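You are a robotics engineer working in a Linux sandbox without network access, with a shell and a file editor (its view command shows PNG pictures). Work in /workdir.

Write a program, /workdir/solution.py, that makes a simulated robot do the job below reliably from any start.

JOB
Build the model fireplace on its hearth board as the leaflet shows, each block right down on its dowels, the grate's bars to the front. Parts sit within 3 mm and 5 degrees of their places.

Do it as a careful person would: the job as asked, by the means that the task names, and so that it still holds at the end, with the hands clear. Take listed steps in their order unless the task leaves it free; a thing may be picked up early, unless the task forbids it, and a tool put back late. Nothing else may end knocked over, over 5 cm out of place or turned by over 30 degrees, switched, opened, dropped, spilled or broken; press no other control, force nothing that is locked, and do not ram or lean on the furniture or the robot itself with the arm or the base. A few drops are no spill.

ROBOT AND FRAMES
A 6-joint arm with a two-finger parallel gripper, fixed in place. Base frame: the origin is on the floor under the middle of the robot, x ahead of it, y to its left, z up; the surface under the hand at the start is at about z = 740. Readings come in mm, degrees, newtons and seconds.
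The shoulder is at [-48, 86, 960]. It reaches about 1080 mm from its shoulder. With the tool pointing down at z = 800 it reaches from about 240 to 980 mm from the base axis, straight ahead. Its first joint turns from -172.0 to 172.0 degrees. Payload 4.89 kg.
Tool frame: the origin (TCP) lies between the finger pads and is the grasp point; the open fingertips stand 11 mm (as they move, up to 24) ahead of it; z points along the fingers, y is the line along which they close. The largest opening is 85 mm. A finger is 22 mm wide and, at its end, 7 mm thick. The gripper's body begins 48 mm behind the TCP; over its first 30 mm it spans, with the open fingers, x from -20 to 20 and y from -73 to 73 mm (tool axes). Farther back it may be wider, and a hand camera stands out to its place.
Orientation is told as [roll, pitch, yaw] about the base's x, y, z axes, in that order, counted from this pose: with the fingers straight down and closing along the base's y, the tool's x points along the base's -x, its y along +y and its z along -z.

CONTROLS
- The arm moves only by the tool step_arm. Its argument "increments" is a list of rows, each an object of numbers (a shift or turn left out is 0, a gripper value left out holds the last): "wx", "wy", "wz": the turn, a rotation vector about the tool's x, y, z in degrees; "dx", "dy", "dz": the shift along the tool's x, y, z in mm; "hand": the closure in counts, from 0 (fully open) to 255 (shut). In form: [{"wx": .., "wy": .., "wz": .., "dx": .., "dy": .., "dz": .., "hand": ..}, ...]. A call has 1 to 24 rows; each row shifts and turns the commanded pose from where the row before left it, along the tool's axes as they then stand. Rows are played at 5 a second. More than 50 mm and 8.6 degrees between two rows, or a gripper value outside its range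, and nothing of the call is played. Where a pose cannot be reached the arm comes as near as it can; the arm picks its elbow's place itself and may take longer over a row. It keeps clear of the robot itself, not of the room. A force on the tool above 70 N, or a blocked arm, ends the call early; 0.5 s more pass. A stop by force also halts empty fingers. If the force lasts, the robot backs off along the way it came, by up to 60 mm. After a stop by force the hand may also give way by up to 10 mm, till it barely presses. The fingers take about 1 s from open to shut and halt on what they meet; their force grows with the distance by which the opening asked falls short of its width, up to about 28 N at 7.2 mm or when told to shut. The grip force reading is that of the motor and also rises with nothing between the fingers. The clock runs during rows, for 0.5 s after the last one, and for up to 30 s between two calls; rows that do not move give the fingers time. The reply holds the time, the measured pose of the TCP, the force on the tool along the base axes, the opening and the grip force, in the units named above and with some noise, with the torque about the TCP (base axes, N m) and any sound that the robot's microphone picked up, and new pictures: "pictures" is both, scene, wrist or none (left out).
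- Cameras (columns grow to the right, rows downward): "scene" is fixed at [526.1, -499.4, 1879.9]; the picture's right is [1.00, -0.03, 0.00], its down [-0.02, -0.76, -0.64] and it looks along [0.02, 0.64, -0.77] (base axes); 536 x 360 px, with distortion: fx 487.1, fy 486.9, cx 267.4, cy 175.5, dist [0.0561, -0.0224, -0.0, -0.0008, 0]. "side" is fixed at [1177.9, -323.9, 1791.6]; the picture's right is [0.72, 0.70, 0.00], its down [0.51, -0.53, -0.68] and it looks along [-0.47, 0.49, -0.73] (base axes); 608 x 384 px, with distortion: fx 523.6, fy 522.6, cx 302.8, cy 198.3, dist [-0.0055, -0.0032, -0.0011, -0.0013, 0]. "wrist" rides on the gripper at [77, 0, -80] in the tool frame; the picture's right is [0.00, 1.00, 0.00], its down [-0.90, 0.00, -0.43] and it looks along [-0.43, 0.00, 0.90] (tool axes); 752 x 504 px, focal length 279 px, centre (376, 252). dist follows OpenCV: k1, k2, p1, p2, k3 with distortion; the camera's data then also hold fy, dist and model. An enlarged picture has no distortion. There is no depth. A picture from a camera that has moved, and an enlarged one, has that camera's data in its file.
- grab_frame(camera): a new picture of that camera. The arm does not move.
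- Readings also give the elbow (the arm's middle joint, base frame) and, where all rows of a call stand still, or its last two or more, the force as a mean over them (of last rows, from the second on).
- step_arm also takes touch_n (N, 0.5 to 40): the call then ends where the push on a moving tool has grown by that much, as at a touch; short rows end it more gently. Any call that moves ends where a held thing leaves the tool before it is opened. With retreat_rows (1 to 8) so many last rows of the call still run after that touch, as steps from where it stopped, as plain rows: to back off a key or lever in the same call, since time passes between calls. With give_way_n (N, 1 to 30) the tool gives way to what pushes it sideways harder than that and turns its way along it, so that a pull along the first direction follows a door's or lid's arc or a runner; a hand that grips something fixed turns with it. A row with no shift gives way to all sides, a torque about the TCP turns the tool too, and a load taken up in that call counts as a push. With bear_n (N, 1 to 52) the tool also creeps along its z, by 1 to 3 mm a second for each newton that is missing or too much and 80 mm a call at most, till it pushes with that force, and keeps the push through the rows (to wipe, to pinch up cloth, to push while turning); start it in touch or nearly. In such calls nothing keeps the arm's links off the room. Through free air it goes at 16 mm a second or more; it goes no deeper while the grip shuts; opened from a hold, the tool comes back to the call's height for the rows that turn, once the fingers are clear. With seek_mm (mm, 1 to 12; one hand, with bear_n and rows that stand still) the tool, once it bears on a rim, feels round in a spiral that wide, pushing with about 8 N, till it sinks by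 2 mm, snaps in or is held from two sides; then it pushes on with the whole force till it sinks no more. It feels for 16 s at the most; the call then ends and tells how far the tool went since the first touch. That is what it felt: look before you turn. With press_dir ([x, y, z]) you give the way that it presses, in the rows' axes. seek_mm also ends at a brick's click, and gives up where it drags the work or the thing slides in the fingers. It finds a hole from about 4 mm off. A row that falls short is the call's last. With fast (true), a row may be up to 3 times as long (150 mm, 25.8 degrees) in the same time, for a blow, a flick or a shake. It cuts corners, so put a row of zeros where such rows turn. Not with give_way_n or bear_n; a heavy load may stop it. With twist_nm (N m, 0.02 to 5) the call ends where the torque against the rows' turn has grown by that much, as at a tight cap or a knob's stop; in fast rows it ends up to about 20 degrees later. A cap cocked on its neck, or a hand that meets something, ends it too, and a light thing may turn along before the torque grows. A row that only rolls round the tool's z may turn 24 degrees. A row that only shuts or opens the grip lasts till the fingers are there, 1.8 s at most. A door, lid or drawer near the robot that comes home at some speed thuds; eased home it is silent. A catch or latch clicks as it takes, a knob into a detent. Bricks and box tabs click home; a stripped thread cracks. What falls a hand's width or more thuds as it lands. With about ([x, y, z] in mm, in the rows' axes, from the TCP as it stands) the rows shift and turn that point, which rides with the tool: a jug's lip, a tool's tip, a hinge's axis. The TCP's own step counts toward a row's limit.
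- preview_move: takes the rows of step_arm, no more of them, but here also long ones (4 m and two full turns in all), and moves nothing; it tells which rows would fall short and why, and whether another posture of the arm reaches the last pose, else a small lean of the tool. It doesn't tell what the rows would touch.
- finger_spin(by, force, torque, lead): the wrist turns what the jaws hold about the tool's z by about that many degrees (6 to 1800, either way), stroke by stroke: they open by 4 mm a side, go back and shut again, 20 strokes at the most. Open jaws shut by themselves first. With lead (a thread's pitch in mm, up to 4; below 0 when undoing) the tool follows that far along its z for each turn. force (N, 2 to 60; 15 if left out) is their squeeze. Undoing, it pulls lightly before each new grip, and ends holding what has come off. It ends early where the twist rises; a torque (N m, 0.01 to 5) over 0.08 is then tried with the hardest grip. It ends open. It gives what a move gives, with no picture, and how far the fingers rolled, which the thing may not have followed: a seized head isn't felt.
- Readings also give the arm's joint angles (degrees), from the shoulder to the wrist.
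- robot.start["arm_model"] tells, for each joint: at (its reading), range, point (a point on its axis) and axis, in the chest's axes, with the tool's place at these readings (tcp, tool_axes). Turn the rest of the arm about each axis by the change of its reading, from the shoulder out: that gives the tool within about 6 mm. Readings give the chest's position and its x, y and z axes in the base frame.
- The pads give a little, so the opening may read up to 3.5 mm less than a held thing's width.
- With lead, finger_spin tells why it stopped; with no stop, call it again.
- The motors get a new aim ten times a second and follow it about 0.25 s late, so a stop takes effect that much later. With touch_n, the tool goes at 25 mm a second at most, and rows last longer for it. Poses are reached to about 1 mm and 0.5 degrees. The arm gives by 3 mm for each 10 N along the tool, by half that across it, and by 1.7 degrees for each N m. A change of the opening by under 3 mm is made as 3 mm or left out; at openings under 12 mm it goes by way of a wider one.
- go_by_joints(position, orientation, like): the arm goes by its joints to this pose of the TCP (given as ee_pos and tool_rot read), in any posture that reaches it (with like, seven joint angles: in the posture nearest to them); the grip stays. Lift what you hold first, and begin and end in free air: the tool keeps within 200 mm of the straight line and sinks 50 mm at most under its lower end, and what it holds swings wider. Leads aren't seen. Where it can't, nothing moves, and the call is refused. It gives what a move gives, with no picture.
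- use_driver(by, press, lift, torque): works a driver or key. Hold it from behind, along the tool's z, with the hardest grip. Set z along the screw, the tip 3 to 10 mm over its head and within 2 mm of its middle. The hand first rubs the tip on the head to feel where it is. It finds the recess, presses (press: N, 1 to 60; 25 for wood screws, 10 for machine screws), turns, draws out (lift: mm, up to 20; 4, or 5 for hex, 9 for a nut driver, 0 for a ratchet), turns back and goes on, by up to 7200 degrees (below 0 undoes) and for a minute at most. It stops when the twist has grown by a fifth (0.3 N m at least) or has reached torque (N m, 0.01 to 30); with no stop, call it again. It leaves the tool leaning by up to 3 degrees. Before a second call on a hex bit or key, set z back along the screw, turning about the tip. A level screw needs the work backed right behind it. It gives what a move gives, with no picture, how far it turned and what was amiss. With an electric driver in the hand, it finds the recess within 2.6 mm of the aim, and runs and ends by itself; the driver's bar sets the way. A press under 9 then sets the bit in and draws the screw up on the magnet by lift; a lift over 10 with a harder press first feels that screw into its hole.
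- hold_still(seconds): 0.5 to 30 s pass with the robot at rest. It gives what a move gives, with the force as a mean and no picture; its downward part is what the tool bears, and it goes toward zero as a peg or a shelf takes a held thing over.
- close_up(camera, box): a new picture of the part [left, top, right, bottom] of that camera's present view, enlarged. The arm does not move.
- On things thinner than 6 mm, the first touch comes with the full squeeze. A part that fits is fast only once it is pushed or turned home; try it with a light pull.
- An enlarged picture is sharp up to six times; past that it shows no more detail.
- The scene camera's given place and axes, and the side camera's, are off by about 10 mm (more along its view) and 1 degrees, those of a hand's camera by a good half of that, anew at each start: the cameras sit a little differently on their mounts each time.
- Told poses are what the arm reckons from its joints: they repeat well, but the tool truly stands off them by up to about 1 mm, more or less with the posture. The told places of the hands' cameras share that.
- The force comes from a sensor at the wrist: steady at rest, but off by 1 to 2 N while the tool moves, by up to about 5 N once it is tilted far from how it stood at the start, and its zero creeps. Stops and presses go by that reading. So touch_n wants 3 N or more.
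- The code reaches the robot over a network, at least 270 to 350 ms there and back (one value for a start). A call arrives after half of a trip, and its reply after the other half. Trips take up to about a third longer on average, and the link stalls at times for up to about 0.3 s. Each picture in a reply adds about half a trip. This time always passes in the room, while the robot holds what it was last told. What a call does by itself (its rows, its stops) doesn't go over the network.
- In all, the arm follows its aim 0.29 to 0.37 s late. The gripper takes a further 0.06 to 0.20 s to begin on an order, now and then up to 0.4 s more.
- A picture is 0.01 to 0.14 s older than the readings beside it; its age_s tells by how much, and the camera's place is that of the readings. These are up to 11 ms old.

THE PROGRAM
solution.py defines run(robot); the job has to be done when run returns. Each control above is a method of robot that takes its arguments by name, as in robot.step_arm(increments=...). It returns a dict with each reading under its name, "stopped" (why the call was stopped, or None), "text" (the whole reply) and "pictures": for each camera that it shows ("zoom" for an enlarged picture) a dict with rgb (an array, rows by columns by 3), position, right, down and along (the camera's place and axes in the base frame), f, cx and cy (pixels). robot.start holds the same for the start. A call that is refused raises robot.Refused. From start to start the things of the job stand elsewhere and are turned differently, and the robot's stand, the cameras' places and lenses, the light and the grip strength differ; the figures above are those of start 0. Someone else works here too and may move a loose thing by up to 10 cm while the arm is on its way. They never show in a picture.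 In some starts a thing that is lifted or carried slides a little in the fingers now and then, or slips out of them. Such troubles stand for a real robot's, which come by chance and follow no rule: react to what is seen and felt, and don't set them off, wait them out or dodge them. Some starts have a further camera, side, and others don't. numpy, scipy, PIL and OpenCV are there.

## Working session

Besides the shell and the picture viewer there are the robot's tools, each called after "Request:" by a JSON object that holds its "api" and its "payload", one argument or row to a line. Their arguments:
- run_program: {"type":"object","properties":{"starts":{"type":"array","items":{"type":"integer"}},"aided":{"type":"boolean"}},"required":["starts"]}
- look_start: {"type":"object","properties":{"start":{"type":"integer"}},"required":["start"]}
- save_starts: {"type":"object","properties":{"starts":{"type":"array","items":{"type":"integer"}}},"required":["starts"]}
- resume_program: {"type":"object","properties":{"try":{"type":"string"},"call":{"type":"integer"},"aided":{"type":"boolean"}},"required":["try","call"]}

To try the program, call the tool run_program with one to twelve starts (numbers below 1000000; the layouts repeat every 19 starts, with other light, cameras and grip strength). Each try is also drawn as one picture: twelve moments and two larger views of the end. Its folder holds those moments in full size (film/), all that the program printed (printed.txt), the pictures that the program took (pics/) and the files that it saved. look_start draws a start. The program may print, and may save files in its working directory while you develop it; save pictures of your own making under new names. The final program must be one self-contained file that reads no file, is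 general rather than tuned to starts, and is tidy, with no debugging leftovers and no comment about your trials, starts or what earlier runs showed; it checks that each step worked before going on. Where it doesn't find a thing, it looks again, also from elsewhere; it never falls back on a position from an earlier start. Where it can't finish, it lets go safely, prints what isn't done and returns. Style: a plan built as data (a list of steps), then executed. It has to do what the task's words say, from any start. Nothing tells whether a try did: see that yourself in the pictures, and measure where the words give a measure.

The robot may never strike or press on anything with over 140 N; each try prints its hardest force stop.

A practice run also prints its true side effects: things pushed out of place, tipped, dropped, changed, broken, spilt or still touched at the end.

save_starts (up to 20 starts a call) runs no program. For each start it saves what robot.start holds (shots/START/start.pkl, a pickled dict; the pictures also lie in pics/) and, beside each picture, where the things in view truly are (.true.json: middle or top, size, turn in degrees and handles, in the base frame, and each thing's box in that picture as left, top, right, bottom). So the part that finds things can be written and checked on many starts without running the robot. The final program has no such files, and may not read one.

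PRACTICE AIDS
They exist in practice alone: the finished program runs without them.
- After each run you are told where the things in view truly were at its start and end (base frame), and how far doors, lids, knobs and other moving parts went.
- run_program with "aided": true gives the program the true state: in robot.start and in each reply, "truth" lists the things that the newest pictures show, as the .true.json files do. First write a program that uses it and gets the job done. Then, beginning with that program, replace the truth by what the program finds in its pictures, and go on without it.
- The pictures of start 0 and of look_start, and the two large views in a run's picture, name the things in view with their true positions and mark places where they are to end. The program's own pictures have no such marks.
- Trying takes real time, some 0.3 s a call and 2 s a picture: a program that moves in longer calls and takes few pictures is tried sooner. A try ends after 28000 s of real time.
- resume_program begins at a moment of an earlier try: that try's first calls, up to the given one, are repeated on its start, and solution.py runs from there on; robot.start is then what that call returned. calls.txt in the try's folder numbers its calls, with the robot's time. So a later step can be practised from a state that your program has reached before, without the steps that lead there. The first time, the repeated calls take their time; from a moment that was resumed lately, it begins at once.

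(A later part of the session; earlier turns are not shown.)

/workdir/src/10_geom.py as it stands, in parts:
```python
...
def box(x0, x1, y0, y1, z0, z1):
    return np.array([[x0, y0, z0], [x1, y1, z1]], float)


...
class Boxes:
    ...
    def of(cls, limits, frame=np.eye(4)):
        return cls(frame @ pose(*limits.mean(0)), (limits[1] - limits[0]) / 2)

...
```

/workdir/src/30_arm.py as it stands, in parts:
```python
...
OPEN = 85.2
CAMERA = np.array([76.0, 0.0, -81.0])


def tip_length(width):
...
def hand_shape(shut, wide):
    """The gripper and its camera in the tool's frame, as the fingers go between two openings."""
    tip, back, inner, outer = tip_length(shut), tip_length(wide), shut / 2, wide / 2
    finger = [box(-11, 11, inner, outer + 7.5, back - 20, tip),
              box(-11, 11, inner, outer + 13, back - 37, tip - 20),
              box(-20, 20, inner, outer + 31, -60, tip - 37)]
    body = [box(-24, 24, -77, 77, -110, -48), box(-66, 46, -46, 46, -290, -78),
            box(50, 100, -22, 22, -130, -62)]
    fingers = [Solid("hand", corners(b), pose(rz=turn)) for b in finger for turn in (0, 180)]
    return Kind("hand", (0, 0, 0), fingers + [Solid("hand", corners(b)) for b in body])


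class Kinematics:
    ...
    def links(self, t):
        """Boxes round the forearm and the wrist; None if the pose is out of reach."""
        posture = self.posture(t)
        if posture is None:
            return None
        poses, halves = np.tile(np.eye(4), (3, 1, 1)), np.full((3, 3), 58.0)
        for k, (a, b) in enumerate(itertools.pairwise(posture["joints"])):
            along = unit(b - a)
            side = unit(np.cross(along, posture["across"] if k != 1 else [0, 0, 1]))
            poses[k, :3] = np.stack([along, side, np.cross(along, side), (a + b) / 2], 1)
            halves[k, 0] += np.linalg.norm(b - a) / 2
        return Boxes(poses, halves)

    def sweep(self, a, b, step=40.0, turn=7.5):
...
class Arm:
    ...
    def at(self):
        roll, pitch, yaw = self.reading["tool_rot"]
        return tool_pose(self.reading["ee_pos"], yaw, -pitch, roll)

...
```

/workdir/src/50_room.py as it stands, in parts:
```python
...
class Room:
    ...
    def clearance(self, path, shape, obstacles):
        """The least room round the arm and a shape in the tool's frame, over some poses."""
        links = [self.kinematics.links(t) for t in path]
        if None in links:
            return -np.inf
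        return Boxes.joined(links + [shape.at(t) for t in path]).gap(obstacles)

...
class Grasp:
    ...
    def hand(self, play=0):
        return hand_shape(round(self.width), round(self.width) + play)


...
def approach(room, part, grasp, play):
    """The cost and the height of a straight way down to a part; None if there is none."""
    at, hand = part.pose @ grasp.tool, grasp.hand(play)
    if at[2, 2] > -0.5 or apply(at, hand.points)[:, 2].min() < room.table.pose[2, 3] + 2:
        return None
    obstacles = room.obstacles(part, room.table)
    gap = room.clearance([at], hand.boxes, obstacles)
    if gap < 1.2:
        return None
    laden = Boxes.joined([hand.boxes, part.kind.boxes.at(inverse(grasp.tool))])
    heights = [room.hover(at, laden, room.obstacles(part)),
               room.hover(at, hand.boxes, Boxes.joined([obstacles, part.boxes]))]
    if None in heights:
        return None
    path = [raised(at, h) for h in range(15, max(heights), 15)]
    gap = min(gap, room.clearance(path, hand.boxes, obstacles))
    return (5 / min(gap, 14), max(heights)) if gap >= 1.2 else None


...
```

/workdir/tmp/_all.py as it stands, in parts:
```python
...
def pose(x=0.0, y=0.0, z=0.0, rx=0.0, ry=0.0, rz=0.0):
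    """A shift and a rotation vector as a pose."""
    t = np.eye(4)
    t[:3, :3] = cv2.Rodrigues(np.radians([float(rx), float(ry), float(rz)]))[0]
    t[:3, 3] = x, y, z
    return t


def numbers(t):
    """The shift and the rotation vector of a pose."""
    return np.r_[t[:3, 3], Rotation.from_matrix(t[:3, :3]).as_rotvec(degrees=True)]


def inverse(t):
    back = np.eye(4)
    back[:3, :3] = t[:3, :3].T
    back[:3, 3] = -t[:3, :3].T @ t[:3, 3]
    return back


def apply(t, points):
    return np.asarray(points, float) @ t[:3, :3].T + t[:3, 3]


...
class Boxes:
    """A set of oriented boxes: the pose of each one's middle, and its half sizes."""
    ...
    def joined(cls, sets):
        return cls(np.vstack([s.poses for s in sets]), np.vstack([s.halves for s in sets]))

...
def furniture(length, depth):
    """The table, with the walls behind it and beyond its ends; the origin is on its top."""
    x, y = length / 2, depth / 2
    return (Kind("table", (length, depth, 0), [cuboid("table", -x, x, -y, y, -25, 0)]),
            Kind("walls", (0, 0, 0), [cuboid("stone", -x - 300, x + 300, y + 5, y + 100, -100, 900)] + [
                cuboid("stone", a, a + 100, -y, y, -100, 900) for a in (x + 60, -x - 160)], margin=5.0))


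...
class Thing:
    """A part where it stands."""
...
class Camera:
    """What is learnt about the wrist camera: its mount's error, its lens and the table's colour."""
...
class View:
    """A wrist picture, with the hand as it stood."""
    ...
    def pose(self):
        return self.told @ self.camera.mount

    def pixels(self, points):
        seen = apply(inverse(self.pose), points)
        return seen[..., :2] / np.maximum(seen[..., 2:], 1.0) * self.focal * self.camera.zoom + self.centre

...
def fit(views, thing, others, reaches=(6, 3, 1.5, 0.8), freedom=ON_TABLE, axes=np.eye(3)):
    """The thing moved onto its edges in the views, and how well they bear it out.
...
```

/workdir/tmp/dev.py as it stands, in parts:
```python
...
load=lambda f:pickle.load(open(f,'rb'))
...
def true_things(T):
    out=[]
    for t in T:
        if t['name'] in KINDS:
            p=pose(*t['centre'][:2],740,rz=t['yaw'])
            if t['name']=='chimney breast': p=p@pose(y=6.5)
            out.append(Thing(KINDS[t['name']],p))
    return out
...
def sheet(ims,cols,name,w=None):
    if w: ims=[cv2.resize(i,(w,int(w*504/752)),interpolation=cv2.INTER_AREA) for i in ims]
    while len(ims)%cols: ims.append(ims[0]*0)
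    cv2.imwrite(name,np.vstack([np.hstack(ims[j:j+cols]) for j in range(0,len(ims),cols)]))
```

View /workdir/tmp/a.png

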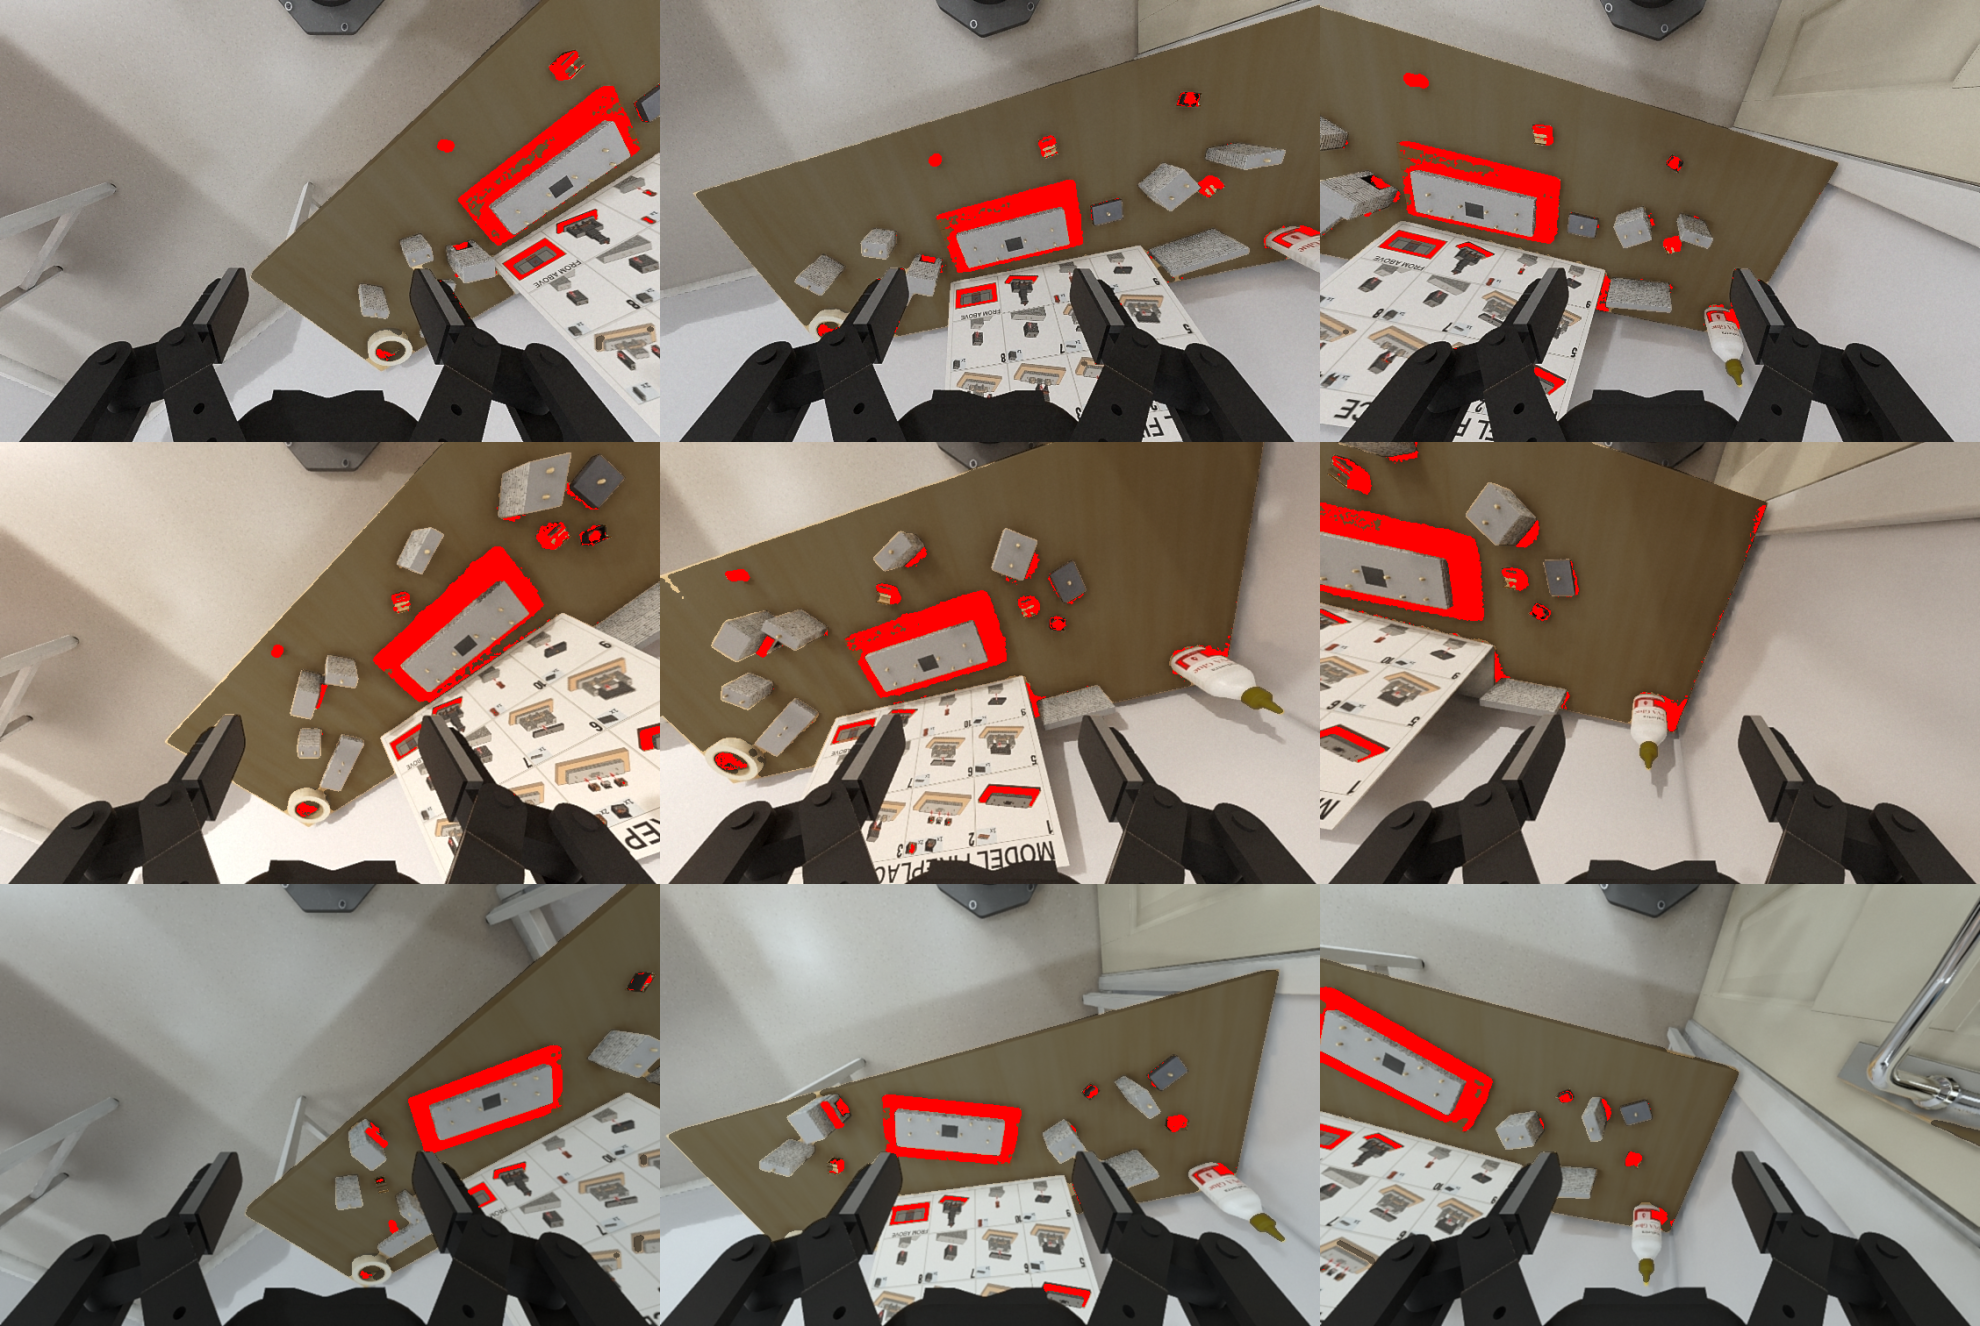

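```bash
cd /workdir && python3 - <<'E'
s=open('/workdir/src/30_arm.py').read()
s=s.replace('''    body = [box(-24, 24, -77, 77, -110, -48), box(-66, 46, -46, 46, -290, -78),
            box(50, 100, -22, 22, -130, -62)]
''','''    body = [box(-24, 24, -77, 77, -110, -48), box(-66, 46, -46, 46, -290, -78)]
''')
s=s.replace('"""The gripper and its camera in','"""The gripper in')
s=s.replace('''CAMERA = np.array([76.0, 0.0, -81.0])
''','''CAMERA = np.array([76.0, 0.0, -81.0])
CAMERA_HOUSING = Boxes.of(box(46, 102, -24, 24, -135, -58))
''')
s=s.replace('''"""Boxes round the forearm and the wrist; None''','''"""Boxes round the forearm, the wrist and the camera; None''')
s=s.replace('''        return Boxes(poses, halves)
''','''        return Boxes.joined([Boxes(poses, halves), CAMERA_HOUSING.at(t)])
''')
open('/workdir/src/30_arm.py','w').write(s)
s=open('/workdir/src/50_room.py').read()
s=s.replace('''apply(at, hand.points)[:, 2].min() < room.table.pose[2, 3] + 2:''','''room.clearance([at], hand.boxes, room.table.boxes) < 2:''')
open('/workdir/src/50_room.py','w').write(s)
E
python3 tmp/t2.py 0 1 3 6 7 9 11 17
```

```text
== 0 table [578.53 404.08 -45.27] [1201.37  477.95    0.  ] hearth [ 7.44  7.02 -0.5 ] 1.1
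cal 0.86 [-0.7  -1.74 -0.01 -0.28  0.08 -0.06] [-0.39  0.1   1.95  0.    0.   -0.12]
[574. 404. -45.] [1200.42  482.      0.  ] 1.6
leaflet 0.55 71.7 1 | panel 0.83 0.9 0 | breast 0.79 0.6 0 | pier 0.91 0.9 0 | pier 0.88 0.5 0 | block 0.88 1.1 0 | block 0.73 0.6 -0 | lintel 0.83 0.8 0 | coping 0.93 0.3 0 | rack 0.55 1.0 -179 | log rack MISSING | grate 0.77 1.8 0 | pot 0.88 0.7 0 7.9
== 1 table [645. 199. -45.] [1200.42  473.52    0.  ] hearth [-3.28  1.46  0.12] 1.0
cal 0.76 [-0.7  -1.4  -4.18 -0.4   0.25 -0.25] [-1.03  1.51  5.02  0.    0.    0.27]
[646.85 194.67 -44.81] [1203.68  474.81    0.  ] 1.6
leaflet MISSING | wall panel MISSING | breast 0.65 1.4 0 | pier 0.73 2.2 -1 | pier 0.65 2.0 1 | block 0.67 2.3 -0 | block 0.86 1.2 -0 | lintel 0.83 1.1 -0 | coping 0.69 2.2 0 | log rack MISSING | log rack MISSING | grate 0.52 1.2 5 | pot 0.81 2.1 0 7.5
== 3 table [744. 360. -45.] [1197.6   484.83    0.  ] hearth [-4.33 -7.19  0.28] 1.0
cal 0.72 [ 0.02 -3.65  2.15 -0.28 -0.14  0.5 ] [-0.54 -0.75 -0.97  0.    0.    0.39]
[750.59 366.25 -44.81] [1209.28  492.57    0.  ] 1.6
leaflet 0.80 0.0 0 | panel 0.77 1.4 0 | breast 0.69 0.7 1 | pier 0.91 0.2 0 | pier 0.75 0.6 -0 | block 0.77 0.5 -0 | block 0.73 0.8 0 | lintel 0.86 0.2 0 | coping 0.69 0.7 -1 | log rack MISSING | log rack MISSING | fire grate MISSING | pot 0.55 0.7 0 7.2
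== 6 table [512. 330. -45.] [1228.71  487.66    0.  ] hearth [ 2.26 -3.88  0.13] 1.0
cal 0.72 [-0.03 -0.87 -3.2  -0.41  0.04 -0.08] [-0.2   0.38  4.21  0.    0.   -0.24]
[506.22 336.46 -44.81] [1207.02  478.33    0.  ] 1.6
leaflet MISSING | panel 0.73 0.1 0 | breast 0.78 0.8 -0 | pier 0.84 0.1 0 | pier 0.69 0.8 -0 | block 0.85 0.6 1 | block 0.73 0.3 0 | lintel 0.75 1.0 -0 | coping 0.68 0.7 -0 | log rack MISSING | log rack MISSING | fire grate MISSING | pot 0.66 0.5 0 6.7
== 7 table [749.34 366.03 -45.18] [1203.57  488.76    0.  ] hearth [   1.44   16.8  -179.57] 1.0
[748.39 366.85 -44.84] [1205.65  489.24    0.  ] 1.6
leaflet MISSING | panel 0.95 0.6 -0 | breast 0.83 0.6 -0 | pier 0.93 0.2 0 | pier 0.86 0.8 -0 | block 0.81 0.2 0 | block 0.83 0.4 0 | lintel 0.85 0.4 0 | coping 0.64 0.6 -2 | log rack MISSING | log rack MISSING | grate 0.74 0.4 5 | chimney pot MISSING 6.9
== 9 table [575. 391. -45.] [1203.25  482.      0.  ] hearth [ 3.16 -5.71 -0.25] 1.0
cal 0.85 [ 0.17 -0.2  -5.67 -0.43  0.11 -0.36] [-0.2   0.24  7.97  0.    0.   -0.23]
[575. 405. -45.] [1206.08  484.83    0.  ] 1.6
leaflet 0.59 66.6 -1 | wall panel MISSING | breast 0.73 0.5 0 | pier 0.74 0.4 -0 | brick pier MISSING | block 0.80 0.7 -0 | block 0.78 0.8 0 | lintel 0.80 0.7 -0 | coping 0.63 0.7 0 | log rack MISSING | log rack MISSING | grate 0.65 0.6 -1 | pot 0.81 0.6 0 7.3
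== 11 table [684.88 228.08 -44.77] [1214.33  485.69    0.  ] hearth [-0.39  0.27  0.64] 1.0
cal 0.81 [-0.26 -4.84  0.63 -0.44  0.17 -0.19] [-0.04  0.11 -1.53  0.    0.    0.11]
[670.74 256.87 -45.87] [1264.22  512.54    0.  ] 1.6
leaflet 0.51 0.0 0 | panel 0.74 1.1 0 | breast 0.69 1.2 -0 | pier 0.80 1.2 0 | pier 0.75 0.8 -0 | block 0.76 0.8 0 | block 0.84 1.0 0 | lintel 0.75 0.1 -0 | coping 0.79 1.7 0 | rack 0.52 0.7 -180 | log rack MISSING | grate 0.56 0.8 -3 | pot 0.72 0.3 0 7.7
== 17 table [619.24 441.79 -45.23] [1229.44  504.21    0.  ] hearth [5.   5.51 0.54] 1.1
cal 0.71 [ 0.75 -3.04 -2.21 -0.57 -0.21  0.34] [0.24 1.6  3.08 0.   0.   0.21]
[610. 440. -45.] [1206.08  487.66    0.  ] 1.7
leaflet 0.54 58.2 0 | panel 0.66 1.5 1 | breast 0.74 1.3 -0 | pier 0.74 1.2 1 | pier 0.71 0.8 0 | block 0.81 0.5 1 | block 0.56 0.7 -1 | lintel 0.76 0.8 0 | chimney coping MISSING | log rack MISSING | log rack MISSING | fire grate MISSING | pot 0.77 2.3 0 7.6
```

View /workdir/tmp/a.png

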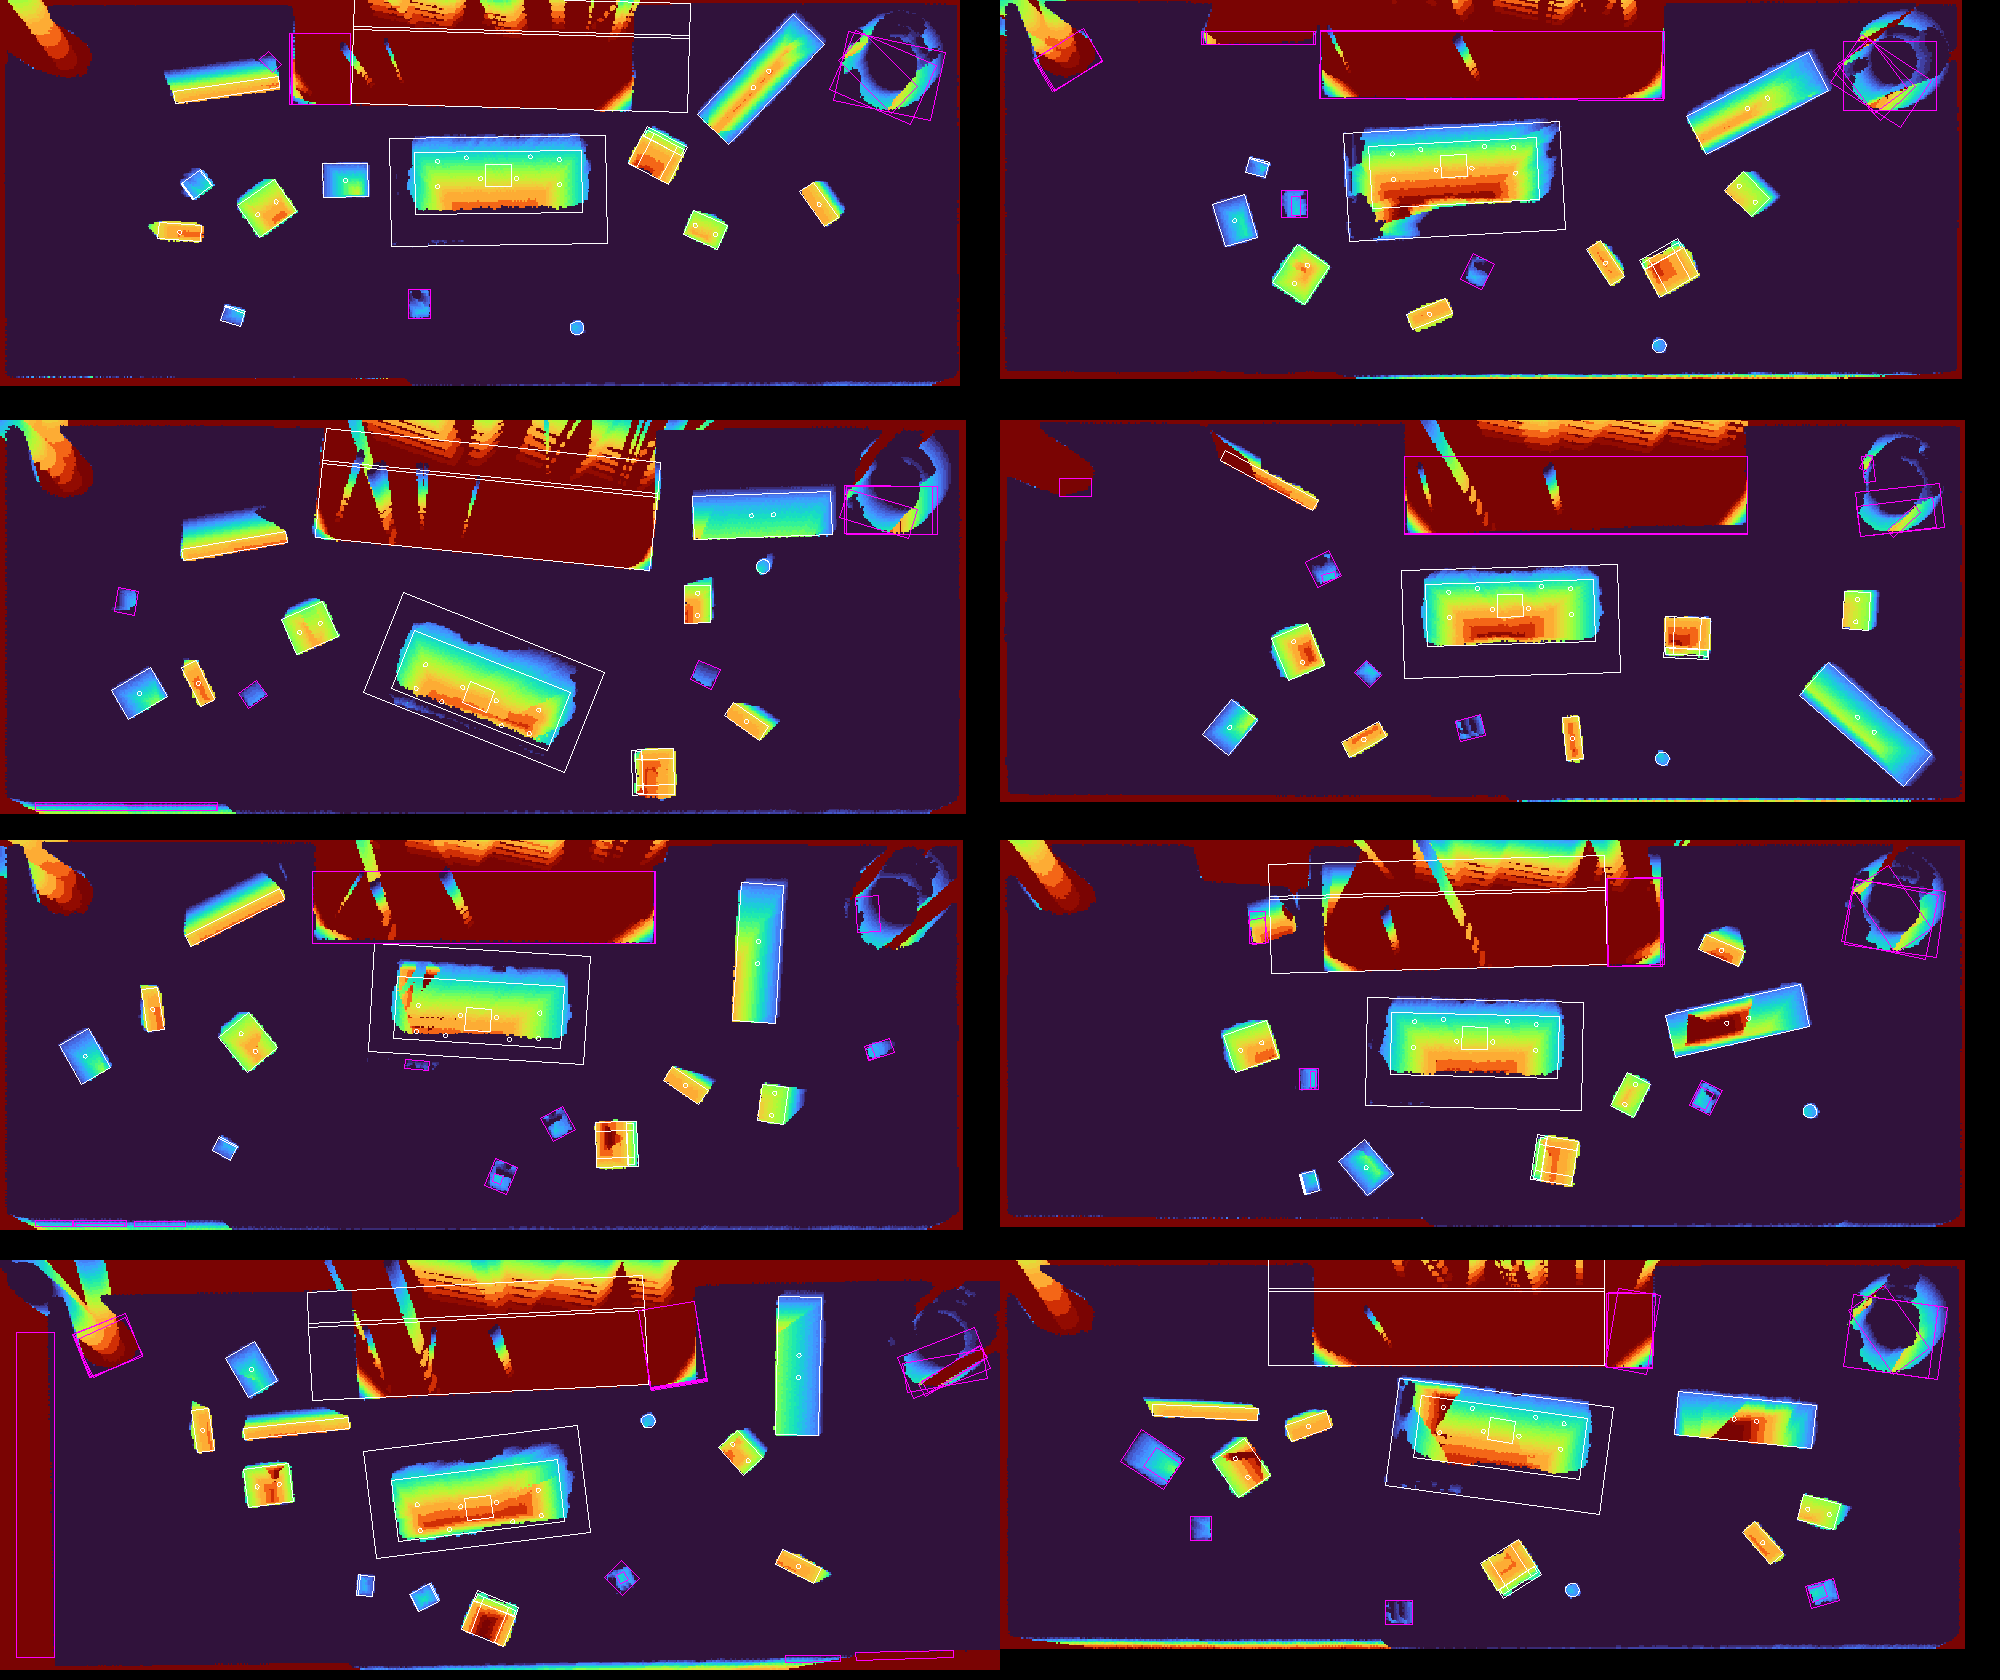

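```bash
cd /workdir && cat >> tmp/dev.py <<'E'
def camof(s):
    m,z,w=load('/workdir/tmp/cams.pkl')[s]; return Camera(m,z,w)
def wire(im,view,thing,k=1,off=(0,0),col=(255,255,0)):
    for s in thing.kind.solids:
        cv2.polylines(im,[(cv2.convexHull(((view.pixels(apply(thing.pose,s.points))-off+.5)*k-.5).astype('f4'))*16).astype(int)],True,col,1,cv2.LINE_AA,4)
    return im
def crop(p,view,thing,size=500,pad=1.3,draw=True,gamma=0.7):
    px=view.pixels(thing.points); c=(px.min(0)+px.max(0))/2; r=np.ptp(px,axis=0).max()/2*pad; k=size/(2*r); off=c-r
    im=cv2.warpAffine(np.ascontiguousarray(p['rgb'][...,::-1]),np.array([[k,0,(-off[0]+.5)*k-.5],[0,k,(-off[1]+.5)*k-.5]]),(size,size),flags=cv2.INTER_CUBIC)
    im=(255*(im/255)**gamma).astype('u1')
    return wire(im,view,thing,k,off) if draw else im
E
cat > tmp/s5.py <<'E'
exec(open('tmp/dev.py').read())
cam=camof(0); T=true_things(json.load(open('shots/0/pics/000_scene.true.json'))['things']); ims=[]
table=Thing(furniture(1200,475)[0],pose(574,404,740,rz=-45))
for i in (1,3,5,6,12):
    P=[load(f'runs/004_start0/p{i}_{j}.pkl') for j in (0,1)]; V=[View(cam,p) for p in P]; O=[table]+[t for t in T if t is not T[i]]
    t,q=fit(V,T[i],O); print(t.kind.name,numbers(inverse(T[i].pose)@t.pose),round(q,2))
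    ims+=[crop(p,v,t) for p,v in zip(P,V)]
sheet(ims,4,'tmp/a.png')
E
python3 tmp/s5.py
```

```text
log rack [ 0.32  0.27  0.    0.    0.   -0.03] 0.67
log rack [ 0.36  0.31  0.    0.    0.   -0.12] 0.79
fire grate [-0.11 -0.78  0.    0.    0.    0.28] 0.98
chimney breast [-0.6   0.31  0.    0.    0.    0.38] 0.64
chimney pot [ -0.7   -0.07   0.     0.     0.   -12.11] 0.97
```

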